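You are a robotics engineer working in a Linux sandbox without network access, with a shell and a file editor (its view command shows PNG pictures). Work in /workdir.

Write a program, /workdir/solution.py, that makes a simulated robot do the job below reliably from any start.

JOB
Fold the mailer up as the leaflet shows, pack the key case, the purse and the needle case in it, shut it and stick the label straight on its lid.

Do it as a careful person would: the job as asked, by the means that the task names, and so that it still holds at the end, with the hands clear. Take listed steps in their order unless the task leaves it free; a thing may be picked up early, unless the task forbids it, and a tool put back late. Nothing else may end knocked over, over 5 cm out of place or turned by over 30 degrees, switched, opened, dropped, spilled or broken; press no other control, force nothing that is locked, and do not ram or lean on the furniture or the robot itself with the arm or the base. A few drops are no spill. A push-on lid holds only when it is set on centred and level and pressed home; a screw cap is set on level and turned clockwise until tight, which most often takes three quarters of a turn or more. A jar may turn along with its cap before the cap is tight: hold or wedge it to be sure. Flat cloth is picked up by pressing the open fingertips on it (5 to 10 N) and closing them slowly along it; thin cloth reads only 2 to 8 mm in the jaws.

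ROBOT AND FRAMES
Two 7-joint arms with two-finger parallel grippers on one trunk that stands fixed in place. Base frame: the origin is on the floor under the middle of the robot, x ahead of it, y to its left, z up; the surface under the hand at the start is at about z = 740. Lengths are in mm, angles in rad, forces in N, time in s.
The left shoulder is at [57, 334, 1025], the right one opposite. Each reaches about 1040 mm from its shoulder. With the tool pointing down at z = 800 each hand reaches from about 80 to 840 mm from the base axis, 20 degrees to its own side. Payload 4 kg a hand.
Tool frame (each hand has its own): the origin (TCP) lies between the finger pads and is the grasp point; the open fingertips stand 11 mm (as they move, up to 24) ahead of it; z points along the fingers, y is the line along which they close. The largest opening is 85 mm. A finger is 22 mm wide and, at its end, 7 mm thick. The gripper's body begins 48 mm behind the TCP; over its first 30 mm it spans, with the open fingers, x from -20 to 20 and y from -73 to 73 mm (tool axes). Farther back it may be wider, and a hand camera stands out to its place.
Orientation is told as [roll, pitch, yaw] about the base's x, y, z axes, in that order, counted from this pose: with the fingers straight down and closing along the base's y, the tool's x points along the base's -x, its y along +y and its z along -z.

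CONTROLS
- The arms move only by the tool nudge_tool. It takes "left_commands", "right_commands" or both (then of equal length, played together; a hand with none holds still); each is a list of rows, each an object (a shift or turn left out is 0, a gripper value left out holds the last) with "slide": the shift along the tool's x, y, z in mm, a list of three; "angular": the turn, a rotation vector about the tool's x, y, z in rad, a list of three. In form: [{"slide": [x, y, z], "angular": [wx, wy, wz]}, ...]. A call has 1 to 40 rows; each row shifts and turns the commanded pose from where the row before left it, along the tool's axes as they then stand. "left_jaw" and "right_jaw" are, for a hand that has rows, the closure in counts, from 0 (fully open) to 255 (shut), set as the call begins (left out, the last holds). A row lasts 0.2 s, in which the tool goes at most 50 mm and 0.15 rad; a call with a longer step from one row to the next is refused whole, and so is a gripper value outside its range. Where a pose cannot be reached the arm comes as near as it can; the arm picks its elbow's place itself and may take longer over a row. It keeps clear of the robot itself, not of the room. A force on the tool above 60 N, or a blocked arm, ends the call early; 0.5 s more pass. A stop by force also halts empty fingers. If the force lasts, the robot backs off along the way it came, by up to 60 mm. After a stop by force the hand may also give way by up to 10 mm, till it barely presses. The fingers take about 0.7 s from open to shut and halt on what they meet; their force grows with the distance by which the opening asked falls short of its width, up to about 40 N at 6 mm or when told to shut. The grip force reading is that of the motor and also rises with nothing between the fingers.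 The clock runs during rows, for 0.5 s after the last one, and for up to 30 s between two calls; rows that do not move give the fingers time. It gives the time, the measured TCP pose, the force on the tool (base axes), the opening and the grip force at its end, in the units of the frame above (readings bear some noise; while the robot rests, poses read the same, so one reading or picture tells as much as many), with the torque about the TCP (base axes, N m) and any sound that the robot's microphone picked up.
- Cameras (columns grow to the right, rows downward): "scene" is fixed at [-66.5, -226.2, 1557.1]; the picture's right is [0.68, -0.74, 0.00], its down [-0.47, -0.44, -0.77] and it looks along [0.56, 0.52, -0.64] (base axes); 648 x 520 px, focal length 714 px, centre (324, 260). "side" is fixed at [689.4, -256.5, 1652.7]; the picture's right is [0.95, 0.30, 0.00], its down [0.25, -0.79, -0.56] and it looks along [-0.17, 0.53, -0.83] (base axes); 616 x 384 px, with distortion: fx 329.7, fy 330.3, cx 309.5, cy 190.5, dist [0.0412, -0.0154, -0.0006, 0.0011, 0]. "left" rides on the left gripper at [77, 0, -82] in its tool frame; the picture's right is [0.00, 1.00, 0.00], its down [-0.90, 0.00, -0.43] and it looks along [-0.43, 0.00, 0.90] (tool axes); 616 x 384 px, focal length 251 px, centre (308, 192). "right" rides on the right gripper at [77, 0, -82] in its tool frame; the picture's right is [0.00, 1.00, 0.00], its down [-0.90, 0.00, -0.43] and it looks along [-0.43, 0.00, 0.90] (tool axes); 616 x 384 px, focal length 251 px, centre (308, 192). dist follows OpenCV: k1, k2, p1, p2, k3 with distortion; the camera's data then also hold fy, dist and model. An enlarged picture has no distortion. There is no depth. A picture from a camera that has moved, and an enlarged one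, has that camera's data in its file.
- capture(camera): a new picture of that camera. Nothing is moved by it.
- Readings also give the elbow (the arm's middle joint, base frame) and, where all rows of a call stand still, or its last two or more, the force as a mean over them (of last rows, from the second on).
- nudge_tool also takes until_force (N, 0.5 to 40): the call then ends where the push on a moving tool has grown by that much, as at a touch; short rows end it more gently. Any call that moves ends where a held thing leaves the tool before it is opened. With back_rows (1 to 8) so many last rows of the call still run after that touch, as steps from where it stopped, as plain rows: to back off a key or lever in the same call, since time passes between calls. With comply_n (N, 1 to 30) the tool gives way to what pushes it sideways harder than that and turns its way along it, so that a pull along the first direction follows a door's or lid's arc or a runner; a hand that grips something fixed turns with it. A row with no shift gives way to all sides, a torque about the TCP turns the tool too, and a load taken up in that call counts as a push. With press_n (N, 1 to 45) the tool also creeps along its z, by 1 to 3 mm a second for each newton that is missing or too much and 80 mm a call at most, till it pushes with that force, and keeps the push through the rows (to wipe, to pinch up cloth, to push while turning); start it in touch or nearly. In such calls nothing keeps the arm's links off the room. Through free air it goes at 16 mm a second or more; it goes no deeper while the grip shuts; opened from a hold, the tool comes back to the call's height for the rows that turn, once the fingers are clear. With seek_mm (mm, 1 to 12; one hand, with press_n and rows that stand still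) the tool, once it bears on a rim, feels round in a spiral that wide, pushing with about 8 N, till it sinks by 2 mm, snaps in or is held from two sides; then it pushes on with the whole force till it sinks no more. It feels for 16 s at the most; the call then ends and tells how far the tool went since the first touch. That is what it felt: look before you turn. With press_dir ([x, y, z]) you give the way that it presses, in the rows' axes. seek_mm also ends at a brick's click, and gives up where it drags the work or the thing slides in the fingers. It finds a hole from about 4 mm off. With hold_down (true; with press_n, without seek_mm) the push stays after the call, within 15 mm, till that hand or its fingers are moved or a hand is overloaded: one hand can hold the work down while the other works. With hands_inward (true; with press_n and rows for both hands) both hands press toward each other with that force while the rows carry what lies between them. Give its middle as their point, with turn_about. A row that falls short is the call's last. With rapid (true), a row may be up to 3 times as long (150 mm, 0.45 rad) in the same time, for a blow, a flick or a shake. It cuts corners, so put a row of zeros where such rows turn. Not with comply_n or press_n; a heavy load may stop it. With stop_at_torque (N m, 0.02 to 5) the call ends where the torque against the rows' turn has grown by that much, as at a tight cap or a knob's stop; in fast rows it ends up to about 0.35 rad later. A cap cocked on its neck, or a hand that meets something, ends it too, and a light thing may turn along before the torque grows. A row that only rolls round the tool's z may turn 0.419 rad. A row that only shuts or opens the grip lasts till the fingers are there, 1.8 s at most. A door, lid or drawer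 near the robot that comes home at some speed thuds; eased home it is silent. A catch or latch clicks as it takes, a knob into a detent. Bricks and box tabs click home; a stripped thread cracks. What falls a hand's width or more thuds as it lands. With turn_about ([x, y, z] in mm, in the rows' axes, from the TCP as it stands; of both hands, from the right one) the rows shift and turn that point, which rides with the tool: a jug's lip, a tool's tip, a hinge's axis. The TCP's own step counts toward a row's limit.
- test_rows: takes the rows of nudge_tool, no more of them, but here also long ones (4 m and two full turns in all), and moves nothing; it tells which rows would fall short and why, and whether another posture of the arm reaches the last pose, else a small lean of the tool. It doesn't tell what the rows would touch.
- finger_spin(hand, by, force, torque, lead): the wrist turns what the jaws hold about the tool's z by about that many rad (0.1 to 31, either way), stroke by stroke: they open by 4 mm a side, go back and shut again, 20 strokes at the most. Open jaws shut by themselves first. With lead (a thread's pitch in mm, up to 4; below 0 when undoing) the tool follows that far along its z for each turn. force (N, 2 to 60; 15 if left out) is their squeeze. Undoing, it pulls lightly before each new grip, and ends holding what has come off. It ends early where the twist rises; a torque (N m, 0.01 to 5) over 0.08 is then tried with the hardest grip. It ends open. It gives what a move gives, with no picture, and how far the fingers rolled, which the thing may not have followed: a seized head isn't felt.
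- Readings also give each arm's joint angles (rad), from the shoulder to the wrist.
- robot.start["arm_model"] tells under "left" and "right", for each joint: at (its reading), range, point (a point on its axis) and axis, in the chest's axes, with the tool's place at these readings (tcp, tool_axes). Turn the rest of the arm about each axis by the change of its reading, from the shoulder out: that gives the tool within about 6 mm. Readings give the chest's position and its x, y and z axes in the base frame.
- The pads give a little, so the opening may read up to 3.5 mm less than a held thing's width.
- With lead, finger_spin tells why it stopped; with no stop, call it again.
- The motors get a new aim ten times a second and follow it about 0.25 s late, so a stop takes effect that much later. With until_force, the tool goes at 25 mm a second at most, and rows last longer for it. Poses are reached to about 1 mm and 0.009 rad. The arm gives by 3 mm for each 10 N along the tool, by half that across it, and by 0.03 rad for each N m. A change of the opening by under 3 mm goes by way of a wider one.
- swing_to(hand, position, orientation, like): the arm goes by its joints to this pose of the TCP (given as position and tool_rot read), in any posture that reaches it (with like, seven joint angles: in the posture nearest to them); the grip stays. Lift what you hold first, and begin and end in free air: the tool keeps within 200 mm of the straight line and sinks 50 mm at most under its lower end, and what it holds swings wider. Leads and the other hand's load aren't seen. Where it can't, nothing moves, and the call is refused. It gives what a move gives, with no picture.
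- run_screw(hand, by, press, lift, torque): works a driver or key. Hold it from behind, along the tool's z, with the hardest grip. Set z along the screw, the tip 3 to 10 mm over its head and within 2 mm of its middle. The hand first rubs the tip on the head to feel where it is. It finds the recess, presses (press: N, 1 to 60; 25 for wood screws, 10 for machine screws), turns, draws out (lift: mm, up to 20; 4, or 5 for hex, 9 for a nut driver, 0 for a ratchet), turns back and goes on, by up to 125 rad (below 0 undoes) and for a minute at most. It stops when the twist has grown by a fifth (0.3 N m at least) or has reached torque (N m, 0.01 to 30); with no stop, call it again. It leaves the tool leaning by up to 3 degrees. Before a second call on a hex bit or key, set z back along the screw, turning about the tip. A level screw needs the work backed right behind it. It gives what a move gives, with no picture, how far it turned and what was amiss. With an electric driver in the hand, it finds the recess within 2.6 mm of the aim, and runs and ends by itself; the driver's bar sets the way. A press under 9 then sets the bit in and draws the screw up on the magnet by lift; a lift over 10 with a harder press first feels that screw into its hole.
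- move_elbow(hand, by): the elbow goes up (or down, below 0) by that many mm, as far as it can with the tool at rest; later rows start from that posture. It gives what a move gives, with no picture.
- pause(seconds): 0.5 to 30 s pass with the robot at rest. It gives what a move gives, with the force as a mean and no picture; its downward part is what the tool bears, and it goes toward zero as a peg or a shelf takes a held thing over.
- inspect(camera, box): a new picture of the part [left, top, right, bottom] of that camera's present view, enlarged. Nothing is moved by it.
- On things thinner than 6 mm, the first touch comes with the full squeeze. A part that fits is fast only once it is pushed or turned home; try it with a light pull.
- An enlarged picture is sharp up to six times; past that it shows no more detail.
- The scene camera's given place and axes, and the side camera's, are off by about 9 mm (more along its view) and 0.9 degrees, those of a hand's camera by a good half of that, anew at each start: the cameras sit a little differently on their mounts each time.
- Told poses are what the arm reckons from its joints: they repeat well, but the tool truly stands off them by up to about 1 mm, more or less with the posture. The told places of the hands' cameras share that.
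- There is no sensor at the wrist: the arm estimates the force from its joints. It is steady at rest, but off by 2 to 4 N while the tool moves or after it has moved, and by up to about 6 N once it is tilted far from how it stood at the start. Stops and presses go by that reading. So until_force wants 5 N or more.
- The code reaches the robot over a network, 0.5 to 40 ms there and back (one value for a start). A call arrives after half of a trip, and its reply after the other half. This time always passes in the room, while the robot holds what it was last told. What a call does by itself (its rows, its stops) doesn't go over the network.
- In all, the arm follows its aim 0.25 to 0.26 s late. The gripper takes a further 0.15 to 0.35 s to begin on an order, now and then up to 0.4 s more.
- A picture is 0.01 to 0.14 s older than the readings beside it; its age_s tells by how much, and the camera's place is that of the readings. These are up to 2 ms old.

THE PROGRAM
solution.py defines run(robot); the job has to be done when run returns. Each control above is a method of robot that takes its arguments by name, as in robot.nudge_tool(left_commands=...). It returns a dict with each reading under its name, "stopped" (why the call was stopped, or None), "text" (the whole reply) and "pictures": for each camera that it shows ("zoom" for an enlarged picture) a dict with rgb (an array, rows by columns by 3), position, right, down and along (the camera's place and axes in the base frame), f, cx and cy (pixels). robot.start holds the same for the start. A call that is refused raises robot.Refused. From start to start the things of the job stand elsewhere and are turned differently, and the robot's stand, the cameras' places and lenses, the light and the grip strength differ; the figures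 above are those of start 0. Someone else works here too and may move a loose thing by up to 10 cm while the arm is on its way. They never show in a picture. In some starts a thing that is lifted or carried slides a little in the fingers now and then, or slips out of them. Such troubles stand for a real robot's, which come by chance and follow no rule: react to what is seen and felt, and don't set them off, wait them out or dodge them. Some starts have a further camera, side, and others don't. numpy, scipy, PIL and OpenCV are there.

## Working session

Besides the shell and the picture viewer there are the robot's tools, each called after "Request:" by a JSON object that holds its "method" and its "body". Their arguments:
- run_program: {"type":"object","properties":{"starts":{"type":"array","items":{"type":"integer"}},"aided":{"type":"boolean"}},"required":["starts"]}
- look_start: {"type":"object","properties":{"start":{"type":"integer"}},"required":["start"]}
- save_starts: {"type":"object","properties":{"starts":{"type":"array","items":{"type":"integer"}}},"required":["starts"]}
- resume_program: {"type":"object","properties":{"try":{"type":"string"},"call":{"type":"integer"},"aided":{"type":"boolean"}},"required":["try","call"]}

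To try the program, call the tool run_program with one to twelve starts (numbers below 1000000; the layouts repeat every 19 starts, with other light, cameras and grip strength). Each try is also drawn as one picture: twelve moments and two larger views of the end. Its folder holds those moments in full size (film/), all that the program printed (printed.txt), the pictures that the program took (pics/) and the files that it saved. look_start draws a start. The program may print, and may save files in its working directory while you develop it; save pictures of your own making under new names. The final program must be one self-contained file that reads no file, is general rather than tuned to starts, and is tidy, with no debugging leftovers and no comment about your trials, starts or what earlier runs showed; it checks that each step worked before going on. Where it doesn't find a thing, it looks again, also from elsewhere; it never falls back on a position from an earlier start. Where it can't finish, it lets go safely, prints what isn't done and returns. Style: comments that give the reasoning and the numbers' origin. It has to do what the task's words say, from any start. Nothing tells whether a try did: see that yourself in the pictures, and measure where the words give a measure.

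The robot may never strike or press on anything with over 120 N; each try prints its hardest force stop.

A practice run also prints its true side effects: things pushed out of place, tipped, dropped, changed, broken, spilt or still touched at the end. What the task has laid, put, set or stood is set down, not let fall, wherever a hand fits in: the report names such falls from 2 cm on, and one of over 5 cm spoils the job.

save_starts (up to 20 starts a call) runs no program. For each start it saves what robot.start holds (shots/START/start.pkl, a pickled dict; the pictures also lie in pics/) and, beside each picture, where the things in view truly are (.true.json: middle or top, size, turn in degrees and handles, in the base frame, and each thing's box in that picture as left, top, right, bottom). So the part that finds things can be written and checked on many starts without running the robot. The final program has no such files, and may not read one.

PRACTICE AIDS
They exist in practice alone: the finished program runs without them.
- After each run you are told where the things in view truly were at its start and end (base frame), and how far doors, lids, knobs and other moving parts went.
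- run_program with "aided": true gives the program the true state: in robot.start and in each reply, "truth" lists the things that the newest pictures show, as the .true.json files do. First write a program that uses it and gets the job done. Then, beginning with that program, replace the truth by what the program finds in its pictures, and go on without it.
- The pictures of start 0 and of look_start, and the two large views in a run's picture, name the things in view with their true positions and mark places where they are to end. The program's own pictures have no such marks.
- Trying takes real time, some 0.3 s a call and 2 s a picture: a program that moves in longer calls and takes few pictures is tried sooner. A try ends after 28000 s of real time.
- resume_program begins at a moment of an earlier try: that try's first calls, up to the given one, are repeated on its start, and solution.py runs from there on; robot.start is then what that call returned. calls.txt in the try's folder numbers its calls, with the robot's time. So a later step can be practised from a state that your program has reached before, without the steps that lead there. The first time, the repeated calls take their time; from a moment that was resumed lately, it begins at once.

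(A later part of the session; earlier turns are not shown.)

```bash
cd /workdir; cat src/d_poses.py src/e_plan.py
```

```text
# ---------------------------------------------------------------------------- poses, in the mailer's frame

def on_panel(angles, name, u, v, face=-1):
    """A point of a panel's outer face (or its middle, with face 0), and the way into the box from it."""
    axes, shift = panel_frames(angles)[name]
    return axes @ vec(u, v, face * CARD / 2) + shift, axes[:, 2]


def above(pose, z):
    """The pose, raised if need be so that no corner of the fingertips is below z."""
    return raised(pose, max(0.0, z - pose[2] - (TIP_CORNERS @ axes_of(pose).T)[:, 2].min()))


def backed(pose, distance):
    return pose - np.r_[distance * axes_of(pose)[:, 2], 0, 0, 0]


def leaning(sideways, forward, spin=90):
    axes = turn([0, np.radians(sideways), 0]) @ turn([np.radians(forward), 0, 0]) @ axes_of(vec(0, 0, 0, 0, 0, spin))
    return pose_from(np.zeros(3), axes, spin)[3:]


def finger_at(point, opening, hold, toward):
    """The pose that has one open finger's tip at `point`: the one on the side `toward`."""
    axes = axes_of(np.r_[0, 0, 0, hold])
    side = np.sign(axes[:, 1] @ toward)
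    return np.r_[point - axes @ vec(0, side * opening / 2, -shortening(opening)), hold]


# Inside corners of the blank: before and behind each side wall, and beside the flap.
# A fingertip in each of two opposite ones holds it as in a cage, without squeezing it.
CAGES = [{hand: (s * 152.5, -63.5), OTHER[hand]: (-s * u, v)}
         for u, v in ((152.5, 63.5), (82.5, 249.6)) for s in (1, -1) for hand in HANDS]


def in_corner(corner, spin, play, z):
    half = np.abs(turn_z(spin)[:2, :2]) @ TIP_CORNERS[3, :2]
    return np.r_[corner + np.sign(corner) * (half + play), z, 0, 0, spin]


def round_side_crease(s, radius, angle):
    return vec(s * (98.2 + radius * cosd(angle)), 0, CARD / 2 + radius * sind(angle))


def hook_path(s, steps):
    """The lower finger of a hand that leans out 45 degrees, as a hook under a side strip."""
    return [finger_at(round_side_crease(s, *step), 70, leaning(s * 45, 0), (s, 0, 0)) for step in steps]


def roll_pose(s, curl, opening):
    """The inner finger bears on the inner wall, curled so far past upright; the outer one backs the outer wall."""
    lean = np.interp(curl, (45, 90, 120, 155), (50, 30, 15, 0))
    crease = vec(98.2 - 6.8 * sind(curl / 2), 70.6 + 6.8 * cosd(curl / 2)) + 1.5 * vec(cosd(curl), sind(curl))
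    u = 100.2 - opening * cosd(lean)
    z = crease[1] + (crease[0] - u) * cosd(curl) / sind(curl) if curl < 160 else 0
    return finger_at(vec(s * u, 0, max(z, 33)), opening, leaning(s * lean, np.interp(lean, (30, 50), (20, 8))), (-s, 0, 0))


def lid_angles(back, tilt, **more):
    """The creases with the lid tilted so far from upright toward the front."""
    return {'back': back, 'lid': 90 - back + tilt, **more}


def wing_pose(side, back, tilt, fold):
    """Pinching a wing over its upper edge, 42 mm from its crease, with the camera inward."""
    s, name = SIDE[side], side + ' wing'
    axes, shift = panel_frames(lid_angles(back, tilt, **{name: fold}))[name]
    x, z = axes @ vec(-s, 0, 0), axes @ vec(0, -1, 0)
    tip = axes @ vec(s * (87 + 42), 130.2 + 84, 0) + shift
    return pose_from(tip - TIP * z, np.stack([x, np.cross(z, x), z], 1), 90)


def flap_pose(back, tilt, fold, bite=None):
    """Shut fingertips on the flap's face 51 mm from its crease or, with a bite, so far into its edge."""
    angles = lid_angles(back, tilt, flap=fold)
    hold = (0, -np.interp(tilt + fold, (125, 165), (38, 18)), 90)
    if bite:
        return backed(np.r_[on_panel(angles, 'flap', -10, 311.5, 0)[0], hold], -bite)
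    return touching(*on_panel(angles, 'flap', -10, 249.6 + 51), hold, True)


SPAN = 62      # the opening with which one finger bears on the flap and the other on the lid


def tuck_pose(back, tilt, fold):
    reach = np.interp(tilt + fold, (125, 162, 178), (48, 43, 31))
    point, _ = on_panel(lid_angles(back, tilt, flap=fold), 'flap', -15, 249.6 + reach)
    rise = (reach + CARD / 2 * np.tan(np.radians(fold / 2))) * sind(fold)
    lean = max(0.0, np.degrees(np.arcsin(rise / SPAN)) + tilt - 90)
    point = point + vec(0, np.interp(tilt + fold, (80, 100), (6.5, 0)), 0)
    return finger_at(point, SPAN, (0, -lean, 180), (0, -1, 0))


def lid_pose(back, tilt, reach, lean):
    """The rear finger on the lid, so far from its crease."""
    return finger_at(on_panel(lid_angles(back, tilt), 'lid', -15, 130.2 + reach)[0], SPAN, (0, -lean, 180), (0, 1, 0))


PITCH = 20.0      # the hand comes down to the label at this angle, to pass over what stands before the feeder


def label_pose(roll, askew):
    """In the label's frame: its left front corner pinched, and bent up by `roll` a third of the way in."""
    axes = turn_z(askew) @ turn([np.radians(-2), 0, 0]) @ np.array([[-1., 0, 0], [0, 0, 1], [0, 1, 0]]).T
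    return swung(pose_from(vec(-32, -33, 0.8) - TIP * axes[:, 2], axes, 180), vec(0, -15.3, 0.5), (-roll, 0, 0))


def astride(point, spin, lean):
    """The pose for taking an item, with the hand leaning along it, away from the camera's side."""
    return vec(*point[:2], TABLE + 2, -lean * cosd(spin), -lean * sind(spin), spin)


def grips(item, lean):
    """The two ways round for the left hand to take an item, the easier first."""
    x, y, _ = SHOULDER['left'] - item.centre
    base = np.degrees(np.arctan2(y, x)) % 360
    # The last joint can't turn the camera past the arm's own base; the wrist is most at ease half stretched.
    spins = base - 180 + wrap(item.yaw + vec(0, 180) - base + 180)
    return sorted((astride(item.centre, spin, lean) for spin in spins),
                  key=lambda pose: (abs(stretch('left', pose) - 487) + 100 * strain('left', pose, raised(pose, 100))
                                    + 8 * max(0, abs(pose[5] - base + 180) - 140)))


# ---------------------------------------------------------------------------- planning

def filling(*outlines):
    """Points 8 mm apart that fill the outlines."""
    cells = stamp(outlines, 0, 480, 8)
    v, u = (np.array(np.nonzero(cells)) - len(cells) // 2) * 8.0
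    return np.c_[u, v, 0 * u]


# What the hands sweep round the mailer while they fold it, worked out from the poses below and the
# gripper's shape: LOW is under 30 mm (the items' height), MID under 85 (the feeder's), HIGH under 130.
FLAT = filling(*BLANK, rectangle(-215, 215, -90, 90))      # with the fingers that steer it
LOW = filling(*BLANK, rectangle(-255, 255, -120, 118), rectangle(0, 328, -24, 24), rectangle(-22, 22, 0, 352))
MID = filling(rectangle(-320, 298, -200, 120), [(130, 120), (275, 120), (235, 192), (130, 192)],
              rectangle(0, 382, -24, 24), rectangle(-70, 82, 0, 358))
HIGH = filling(rectangle(-360, 402, -60, 100), rectangle(0, 322, -210, 212), rectangle(-22, 22, 0, 422))
# The same for the left wall, and for the folded box with a finger on its right wall.
LEFT_WALL = filling(rectangle(-328, 0, -24, 24), rectangle(-255, 0, -70, 70), rectangle(-170, 105, -130, 110))
BOX = filling(rectangle(-105, 115, -68, 68))


# The left hand's poses that come nearest to its reach: at the front wall, the flap and the back wall.
FAR_AND_NEAR = [(-25, -143, 0, 0, 0, 90), (0, 337, 53, 0, -5, 90), (30, 176, 40, 0, 26, 90)]


def distances(cells):
    """For each cell of the map, the mm to the nearest of the given ones; below 0 inside them."""
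    cells = np.uint8(cells)
    return CELL * (cv2.distanceTransform(1 - cells, cv2.DIST_L2, 5) - cv2.distanceTransform(cells, cv2.DIST_L2, 5))


def gap(field, place, points):
    """The least value of a map under points given in a place's frame."""
    cells = np.int32((place.point(points)[:, :2] - GRID[0, 0]) / CELL + 0.5)
    return field[np.clip(cells[:, 1], 0, len(field) - 1), np.clip(cells[:, 0], 0, field.shape[1] - 1)].min()


def crowding(field, place, points, margin=15):
    """A cost that is 0 with the margin kept, and 1 with 8 mm of it lost."""
    return (max(0.0, margin - gap(field, place, points)) / 8) ** 2


def item_fields(items):
    return {name: distances(covered(item, [item_outline(name)])) for name, item in items.items()}


class Room:
    """Chooses places and paths on the table that keep clear of what has to stay where it is."""

    def __init__(self, blocked, edge, label):
        self.edge, self.blocked = edge, blocked
        self.feeder = distances(covered(label, [FEEDER, LABEL]))
        self.others = distances(blocked)
        self.solid = np.minimum(self.feeder, self.others)

    def places(self, items):
        """Where to fold the mailer, where to pack it and where to shut it.

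        The ranges are those in which the arms reach every pose. The heights of the other things
        are not known, so the higher a hand passes over one, the less that counts.
        """
        fields = item_fields(items).values()
        nearest = np.clip(self.edge + 55, 435, 470)      # the bottom has to lie on the table

        def cost(place):
            x, y, _ = place.centre
            return (((x - 455) / 18) ** 2 + ((y - 275) / 45) ** 2 + ((place.yaw + 92) / 8) ** 2
                    + strain('left', *map(place.out, FAR_AND_NEAR))
                    + 2 * crowding(self.solid, place, LOW) + crowding(self.feeder, place, MID, 8)
                    + 0.1 * crowding(self.others, place, MID, 8) + 0.04 * crowding(self.others, place, HIGH, 8)
                    + 0.7 * sum(gap(field, place, LOW) < 20 for field in fields))
        folding = min((Place(x, y, yaw) for x in np.arange(nearest, max(466, nearest + 1), 6)
                       for y in range(225, 351, 6) for yaw in range(-106, -89, 4)), key=cost)
        wing = wing_pose('right', 84, -6, 96)
        packing = min((Place(x, y, yaw) for x in range(480, 521, 5) for y in range(200, 291, 5) for yaw in (-102, -98, -94, -90)),
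                      key=lambda place: (np.sum((place.centre[:2] - (510, 235)) ** 2) / 30 ** 2 + ((place.yaw + 93) / 8) ** 2
                                         + strain('right', place.out(wing)) + crowding(self.solid, place, LEFT_WALL)
                                         + crowding(self.others, place, HIGH[HIGH[:, 0] < 0])))
        # To lower the lid the hands lean toward the robot, which the elbows allow only 600 mm out.
        shutting = min((Place(600, y, packing.yaw) for y in range(200, 321, 5)),
                       key=lambda place: ((place.centre[1] - 235) / 40) ** 2 + crowding(self.solid, place, BOX, 25))
        return folding, packing, shutting

    def drag_path(self, start, goal, items):
        """Places for the blank from start to goal: straight or bowed, turning early or late."""
        fields = item_fields(items).values()
        angle = wrap(goal.yaw - start.yaw)
        count = 2 + int(max(abs(angle) / 5, np.linalg.norm(goal.centre - start.centre) / 20))
        parts = np.linspace(0, 1, count + 1)[1:]

        def path(bow, lead):
            return [Place(*(start.centre + part * (goal.centre - start.centre))[:2] + np.sin(np.pi * part) * bow,
                          start.yaw + angle * (part + lead * part * (1 - part))) for part in parts]

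        def cost(shape):
            places = path(*shape)
            return (np.sum(shape[0] ** 2) / 60 ** 2 + shape[1] ** 2 / 2
                    + max(crowding(self.solid, place, FLAT[::3], 20) for place in places)
                    + (max(0.0, max(self.edge + 55, 340) - min(place.centre[0] for place in places)) / 8) ** 2
                    + 0.7 * sum(min(gap(field, place, FLAT[::3]) for place in places) < 20 for field in fields))
        steps = range(-80, 81, 20)
        return path(*min(((vec(x, y), lead) for x in steps for y in steps for lead in (-0.8, 0, 0.8)), key=cost))

    def swept(self, sweeps):
        """The map of distances from sweeps, (place, points) each."""
        swept = np.zeros(self.blocked.shape, bool)
        for place, points in sweeps:
            cells = np.int32((place.point(points)[:, :2] - GRID[0, 0]) / CELL + 0.5)
            swept[tuple(np.clip(cells[:, ::-1], 0, np.array(swept.shape) - 1).T)] = True
        return distances(swept)

    def spot_for(self, name, items, swept):
        """A near place for an item that is clear of the sweeps and from which it is easy to take."""
        body = filling(item_outline(name))
        others = np.min([field for other, field in item_fields(items).items() if other != name], 0)
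        # Beside it the open fingers need 25 mm, and the hand above them 70 from anything tall.
        return min((Place(x, y, 90) for x in np.arange(max(self.edge + 60, 380), 720, 15) for y in range(500, 780, 15)),
                   key=lambda spot: (np.sum((spot.centre - items[name].centre) ** 2) / 150 ** 2
                                     + crowding(swept, spot, body, 35) + crowding(others, spot, body, 40)
                                     + crowding(self.solid, spot, body, 70)
                                     + strain('left', *(raised(astride(spot.centre, 90, lean), 60) for lean in (0, 25)))))

    def label_heading(self, label, mailer):
        """The angle to the label's side from which the right hand has the most room to take it."""
        box = distances(covered(mailer, [rectangle(-100, 100, -65, 65)]))
        fingers, arm = filling(rectangle(-25, 25, -150, 0)), filling(rectangle(-45, 45, -280, -150))

        def cost(askew):
            hand = Place(*label.point((-32, -33, 0))[:2], label.yaw + askew)
            # It comes most easily 15 degrees from the right, and at the lid its wrist must stay within reach.
            wrist = np.hypot(*(Place(*mailer.point((-12, -33, 0))[:2], mailer.yaw + askew).point((0, -290, 0))[:2]
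                                 - SHOULDER['right'][:2]))
            return (((hand.yaw + 75) / 40) ** 2 + ((askew + mailer.yaw + 75) / 25) ** 2 + max(0, wrist - 675)
                    + crowding(np.minimum(box, self.others), hand, fingers) + 0.1 * crowding(self.others, hand, arm))
        return min(range(-20, 41, 5), key=cost)
```

```bash
cd /workdir; sed -n 1,340p src/f_job.py
```

```text
# ---------------------------------------------------------------------------- the job

HOLD_IN = {'left': (-42, -5, 3, -15, 0, 180), 'right': (42, -5, 3, 15, 0, 0)}
CAMERA_FRONT = {'left': 258.0, 'right': 270.0}
FLAP_VIEW = (-130, -50, 240, -15, -15, 90)
SURVEY = [{'left': (400, 600, 1110, 0, 0, 180), 'right': (400, 30, 1110, 0, 0, 180)},
          {'left': (560, 520, 1110, -25, 0, 0), 'right': (560, -20, 1110, -25, 0, 0)}]
SURVEY_MORE = [{'left': (540, 560, 1090, 0, 0, 90), 'right': (480, -60, 1090, 0, 0, 90)},
               {'left': (450, 660, 1090, 0, 0, 0), 'right': (480, -100, 1090, 0, 0, -80)}]


class Job:
    def __init__(self, robot):
        self.arms = Arms(robot)
        self.cameras = {hand: Camera() for hand in HANDS}
        self.mailer = self.label = self.room = self.packing = self.shutting = None
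        self.items = {}
        self.holder = None      # the hand that pins the mailer down, its opening and its force
        self.carried = None     # the item in the left hand

    # ------------------------------------------------------------ moving and looking

    def go(self, hand, path, opening=None, **options):
        self.both({hand: path}, jaws=None if opening is None else {hand: opening}, **options)

    def both(self, paths, **options):
        arms, hand = self.arms, self.holder and self.holder[0]
        was = hand and arms.pose(hand)
        stopped = arms.move({hand: [self.mailer.out(p) for p in path] for hand, path in paths.items()}, **options)
        if stopped and f'({hand} hand)' in stopped:
            # An overload ends the holding hand's push: it takes hold again and the other one goes on.
            ahead = arms.ahead
            self.pin(*self.holder)
            stopped = arms.move(ahead, **options)
        if stopped:
            raise Failed('a move was stopped: ' + stopped[:90])
        if hand:      # if the holding hand gives way, the mailer goes with it
            self.mailer.centre[:2] += (arms.pose(hand) - was)[:2]

    def where(self, hand):
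        return self.mailer.into(self.arms.pose(hand))

    def view(self, hand):
        self.arms.wait(0.5)      # a picture is older than the camera's told place, so the arm has to rest
        picture = self.arms.note(self.arms.robot.capture(camera=hand))['pictures'][hand]
        return View(picture, self.cameras[hand], self.arms.width(hand))

    def look(self, hand, place=2.0, **creases):
        fit_mailer(self.mailer, [self.view(hand)], {'place': place, **creases}, reaches=(14, 10) * (place > 5) + (8, 5, 3, 2))

    def measure(self, hand, name, low, high, place=0.5, **creases):
        return fit_crease(self.mailer, [self.view(hand)], name, low, high, {'place': place, **creases})

    def pin(self, hand, opening, newtons):
        self.arms.aim[hand] = self.arms.pose(hand)
        self.arms.press(hand, newtons, hold_down=True, jaws={hand: opening})
        self.holder = hand, opening, newtons

    def hold(self, hand, pose, opening=0, newtons=32, over=130):
        self.go(hand, [raised(vec(*pose), over), raised(vec(*pose), 5)], opening)
        self.pin(hand, opening, newtons)

    def let_go(self):
        """The holding hand leans away from the other one, so it leaves along its own axis."""
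        hand, self.holder = self.holder[0], None
        self.arms.aim[hand] = self.arms.pose(hand)
        clear = raised(self.where(hand), 25)
        self.go(hand, [clear], speed=60, wait=1)
        self.go(hand, [raised(backed(clear, 50), max(0, 135 - backed(clear, 50)[2]))])

    def park(self, hand, spin=None):
        """Takes a hand out to its own side, where it is free to turn."""
        here = self.mailer.into(self.arms.aim[hand])
        place = vec(SIDE[hand] * 240, -10, 170, SIDE[hand] * 10, 0, here[5])
        turned = np.r_[place[:5], here[5] if spin is None else spin]
        self.go(hand, [raised(here, max(0, 130 - here[2])), place], speed=240)
        if self.arms.flipped(hand):
            # A swing strays by up to 200 mm, so it is made above the upright lid.
            self.go(hand, [raised(place, 150)], speed=240)
            self.unflip(hand, raised(turned, 150))
        self.go(hand, [turned], speed=240)

    def unflip(self, hand, pose):
        # The search for a way may fail; with the hand turned otherwise it is a different search.
        for spin in (pose[5], 90, 180, 30, 240):
            if self.arms.swing(hand, self.mailer.out(np.r_[pose[:5], spin])):
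                return

    # ------------------------------------------------------------ finding things and making room

    def survey(self):
        """Finds everything from above, and from the blank's outline how the cameras sit on the hands."""
        views = []
        for attempt in attempts('not everything was found on the table'):
            if attempt != 1:
                views = []
            for poses in SURVEY_MORE if attempt == 1 else SURVEY:
                self.arms.go({hand: [vec(*pose)] for hand, pose in poses.items()}, speed=240, jaws=dict(left=0, right=0))
                views += [self.view(hand) for hand in HANDS]
            self.mailer = find_blank(views)
            if self.mailer is None:
                continue
            fit_mailer(self.mailer, views, {'place': 20}, list(self.cameras.values()))
            self.items = {name: find_item(name, views) for name in ITEMS}
            self.label = find_label(views)
            if self.label and all(self.items.values()):
                break
        self.room = Room(*obstacles(views, self.mailer, self.items, self.label), self.label)

    def make_room(self):
        """Drags the blank to where both arms reach all of it, and first moves items that lie in the way."""
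        m = self.mailer
        goal, self.packing, self.shutting = self.room.places(self.items)
        for attempt in attempts('the blank could not be brought to a clear place', 12):
            self.find_blank_again()
            off = np.linalg.norm(m.centre - goal.centre), abs(wrap(m.yaw - goal.yaw))
            arrived = off[0] < 5 + attempt / 2 and off[1] < 2.5 + attempt / 6
            path = [] if arrived else self.room.drag_path(m, goal, self.items)
            swept = self.room.swept([(place, FLAT) for place in [m] * (not arrived) + path]
                                    + [(goal, LOW), (self.packing, LEFT_WALL)])
            in_the_way = [name for name, item in self.items.items() if gap(swept, item, filling(item_outline(name))) < 10]
            if in_the_way:
                self.move_item(in_the_way[0], swept)
            elif arrived:
                return
            else:
                self.drag(path)

    def find_blank_again(self):
        m = self.mailer
        for lean, back in ((-25, 0), (0, 60)):
            self.arms.go({'left': [vec(min(m.centre[0] + 90 + back, 620), m.centre[1], TABLE + 270, lean, 0, 0)],
                          'right': [vec(450, -60, TABLE + 270, 0, 0, 0)]}, speed=240, jaws={'left': 0})
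            found = find_blank([self.view('left')])
            if found:
                m.centre, m.yaw = found.centre, found.yaw
                return
        raise Failed('the blank was lost from sight')

    def drag(self, path):
        """Steers the blank with a fingertip in each of two inside corners, as far as one pair of them serves."""
        m, arms = self.mailer, self.arms

        def serves(cage):
            for count, place in enumerate([m] + path):
                left, right = (place.out(in_corner(cage[hand], 0, 2, 50)) for hand in HANDS)
                # The hands have to stay more beside than behind each other, or the arms would meet.
                if strain('left', left) + strain('right', right) > 1 or unit(left[:2] - right[:2])[1] < 0.6:
                    return count - 1
            return len(path)
        cage = max(CAGES, key=serves)
        path = path[:max(1, serves(cage))]
        spin = -90 * round((m.yaw + path[-1].yaw) / 180)      # the cameras point about forward

        def on(places, play, z):
            return {hand: [place.out(in_corner(cage[hand], spin, play, z)) for place in places] for hand in HANDS}
        arms.go(on([m], 10, 100), speed=240, jaws=dict(left=0, right=0))
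        arms.go(on([m], 10, 12))
        arms.go(on([m], 10, 0.7), speed=30, loaded=True)      # just off the table, beside the 3 mm board
        arms.go(on([m] + path, 1.2, 0.7), speed=70, loaded=True)
        arms.go(on(path[-1:], 8, 2), speed=40, loaded=True)
        arms.go(on(path[-1:], 8, 100))
        m.centre, m.yaw = path[-1].centre.copy(), path[-1].yaw

    # ------------------------------------------------------------ items

    def search(self, name):
        """Looks for an item from high above, from one place after another."""
        x, y = self.items[name].centre[:2]
        for x, y in ((np.clip(x, 450, 640), np.clip(y, 300, 640)), (480, 620), (640, 560), (520, 330)):
            here = self.arms.aim['left']
            self.arms.go({'left': [raised(here, max(0, TABLE + 130 - here[2])), vec(x, y, TABLE + 300, -25, 0, 0)]},
                         jaws={'left': 85})
            found = find_item(name, [self.view('left')], GRID[GRID[:, 0, 1] > 0])
            if found:
                self.items[name] = found
                return
        raise Failed(f'the {name} was not found')

    def pick(self, name, leans):
        """Takes an item with the hand at the first of the leans that is in reach; gives that lean, or None."""
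        arms, width = self.arms, ITEMS[name][1]
        for _ in attempts(f'the {name} could not be picked up', 7):
            was = self.items[name]
            rise = 60 if np.hypot(*(arms.aim['left'][:2] - was.centre[:2])) < 120 else 110
            lean, grip = next(((lean, grip) for lean in leans for grip in grips(was, lean)
                               if arms.reaches('left', [raised(grip, rise), grip])), (None, None))
            if lean is None:
                return None
            # The last look is from just above it, in case it has been moved meanwhile.
            arms.go({'left': [raised(grip, rise), raised(grip, 60)]}, jaws={'left': 85})
            item = find_item(name, [self.view('left')], grid_round(was.centre, 130, 1.5))
            if item is None:
                self.search(name)
                continue
            self.items[name] = item
            if np.hypot(*(item.centre - was.centre)[:2]) > 15 or abs(wrap(item.yaw - was.yaw, 180)) > 15:
                continue
            grip = astride(item.centre, grip[5] + wrap(item.yaw - grip[5], 180), lean)
            arms.go({'left': [raised(grip, 25)]}, jaws={'left': width + 20}, wait=1)
            if not arms.move({'left': [grip]}, speed=25, until_force=10):
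                arms.go({'left': [grip]}, jaws={'left': width - 8}, wait=4)
                self.carried = name
                arms.go({'left': [raised(grip, 30)]}, speed=80)
                if self.still_holding():
                    return lean
            arms.go({'left': [raised(arms.aim['left'], 40)]}, speed=80, jaws={'left': width + 20})

    def still_holding(self):
        # The pads give by up to 3.5 mm; with nothing between them the jaws go on to 8 mm under the width.
        if self.carried and abs(self.arms.width('left') - ITEMS[self.carried][1]) > 5:
            self.carried = None
        return self.carried is not None

    def set_down(self, pose):
        """Lowers the item until it bears on something, at most to `pose`, and opens."""
        arms, width = self.arms, ITEMS[self.carried][1]
        arms.move({'left': [pose]}, speed=20, until_force=6)
        arms.go({'left': [arms.pose('left')]}, jaws={'left': width + 14}, wait=3)
        self.carried = None

    def move_item(self, name, swept):
        """Lays an item down clear of the sweeps, turned as it will lie in the box."""
        arms, spot = self.arms, self.room.spot_for(name, self.items, swept)
        for _ in attempts(f'the {name} could not be moved out of the way'):
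            lean = self.pick(name, (25, 0, -25))
            if lean is None:
                raise Failed(f'the {name} is out of reach')
            here, there = arms.aim['left'], astride(spot.centre, 90, lean)
            arms.go({'left': [raised(astride(pose, pose[5], lean), 40) for pose in np.linspace(here, there, 7)]}, speed=150)
            if self.still_holding():
                break
            self.search(name)
        arms.go({'left': [raised(there, 10)]}, speed=80)
        self.set_down(raised(there, -4))
        arms.go({'left': [raised(there, 110)]})
        self.items[name] = spot

    def pack(self, name, level):
        """Lays an item in the middle of the box, on what is there; the open hand fits nowhere else."""
        m, arms = self.mailer, self.arms
        hold = leaning(0, 25)      # away from the upright lid
        for _ in attempts(f'the {name} could not be packed', 4):
            if self.pick(name, (25,)) is None:
                self.move_item(name, self.room.swept([(m, LEFT_WALL)]))
                continue
            self.go('left', [raised(self.where('left'), 20), np.r_[-230, -20, 60, hold], np.r_[-170, -10, 120, hold]])
            if self.still_holding():
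                break
            self.search(name)
        self.go('left', [np.r_[0, -6, 120, hold], np.r_[0, 2, 72, hold], np.r_[0, 6, level + 10, hold]], speed=150)
        self.set_down(m.out(np.r_[0, 6, level - 3, hold]))
        self.go('left', [np.r_[0, 2, 72, hold], np.r_[0, -6, 120, hold]], speed=150)
        self.go('left', [np.r_[0, -10, 130, hold]], 85, wait=2)
        self.look('left', back=2)
        self.go('left', [np.r_[-190, -10, 140, hold]])

    def pack_all(self):
        self.park('left')
        self.go('left', [np.r_[-60, -20, 190, leaning(0, 20)]], 85)
        self.look('left', back=3, lid=2)
        self.go('left', [np.r_[-190, -10, 140, leaning(0, 25)]])
        level = 5.0
        for name, (_, _, height) in ITEMS.items():
            self.pack(name, level)
            level += height

    # ------------------------------------------------------------ folding

    def prise(self, hand, name, edge, inward, radius, hold, height=38):
        """Lifts a flat panel by friction: the fingers' side presses on its cut edge and rises round its crease."""
        m, arms = self.mailer, self.arms
        edge, inward = vec(*edge, 0), vec(*inward, 0)

        def at(z, bite):
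            back = radius - np.sqrt(radius ** 2 - z ** 2)
            return touching(edge + (back + bite) * inward + vec(0, 0, z - 1), inward, hold, True)
        for attempt in attempts(f'the {name} panel would not lift', 4):
            self.go(hand, [raised(at(0, -7), 15), raised(at(0, -7), 4), at(0, -7)], speed=60, wait=2, loaded=True)
            idle = arms.force(hand)
            bite = 7.0 + attempt      # the arm gives about 1 mm to the newton sideways
            self.go(hand, [at(0, bite)], speed=30, wait=2, loaded=True)
            for rise in (np.arange(1, 13), np.arange(14, height + 1, 2)):
                push = (idle - arms.force(hand)) @ m.way(inward)
                bite += np.clip((13 - push) * 0.6, -1, 4)
                self.go(hand, [at(z, bite) for z in rise], speed=30, loaded=True)
            self.go(hand, [at(height, -5), raised(at(0, -12), height + 15)], speed=60)
            if self.measure(hand, name, 0, 40, place=1.5) > 6:
                return

    def front_wall(self):
        hold, u = (0, 0, 90), -25

        def push(a):
            if a > 90:
                return touching(*on_panel({'front': a}, 'front', u, -61.4 - 57), hold)
            edge, _ = on_panel({'front': a}, 'front', u, -130.3)
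            return touching(vec(u, edge[1] + 3, max(2, edge[2] - 20 + a / 12)), (0, 1, 0), hold)
        self.go('left', [(u - 60, -120, 200, *hold)], 0)
        self.hold('right', (0, 28, 7, 40, 0, 90))
        self.go('left', [(u, -130, 130, *hold)])
        self.look('left', place=4)
        self.prise('left', 'front', (u, -130.5), (0, 1), 69, hold)
        for attempt in attempts('the front wall would not stay up'):
            # A crease held for 8 s springs back to 0.65 of its fold beyond 12 degrees: 146 leaves 87.
            start, top = min(self.mailer.angles['front'], 60), 146 + 4 * attempt
            self.go('left', [push(start) - vec(0, 14, 0, 0, 0, 0)])
            self.go('left', [push(a) for a in np.r_[np.arange(start, top - 3, 6), top]], speed=50, loaded=True)
            self.arms.wait(8)
            self.go('left', [push(a) for a in (120, 100, 85, 70, 60)], speed=100)
            self.go('left', [raised(self.where('left'), 100)])
            self.mailer.angles.update({'left front ear': -13, 'right front ear': -13})
            if self.measure('left', 'front', 20, 110, **{'left front ear': 6, 'right front ear': 6}) > 78:
                break
            self.go('left', [(u, -150, 100, *hold)])
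        self.let_go()

    def raise_lid(self):
        """Pulls the back wall up by the flap: a push on the lid would bend the lid's crease instead."""
        m, arms = self.mailer, self.arms

        def hooked(fold, lead):
            v = 249.6 + 62 * cosd(fold) + 1.5 * sind(fold) - lead - 42.5
            return vec(0, v, max(6, 62 * sind(fold) - 14) - 11, 0, 0, 180)

        def pull(a):
            return vec(0, 61.4 + 189 * cosd(a), 38 + 189 * sind(a), 0, -max(0, a - 90) / 2, 180)
        self.go('right', [(130, 60, 135, 25, -28, 90)])
        self.go('left', [(-40, -60, 130, 0, 0, 90), (-30, 200, 110, 0, 0, 90), (0, 290, 100, 0, -5, 90)], 0)
        self.hold('right', (0, 155, 7, 25, -28, 90), over=30)
        self.look('left', place=4)
        self.go('left', [(0, 325, 30, 0, -5, 90)])
        self.prise('left', 'flap', (0, 311.5), (0, -1), 62, (0, -5, 90))
        self.go('left', [(0, 290, 70, 0, 0, 90), (0, 275, 70, 0, 0, 180)], 85)
        fold = m.angles['flap']
        self.go('left', [raised(hooked(fold, -8), 30), hooked(fold, -8), hooked(fold, 4)], speed=50, loaded=True)
        self.go('left', [hooked(f, 4) for f in np.arange(fold, 66, 5)], speed=25, loaded=True)
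        self.go('left', [(0, 250, 38, 0, 0, 180)], 0, speed=45, wait=4, loaded=True)
```

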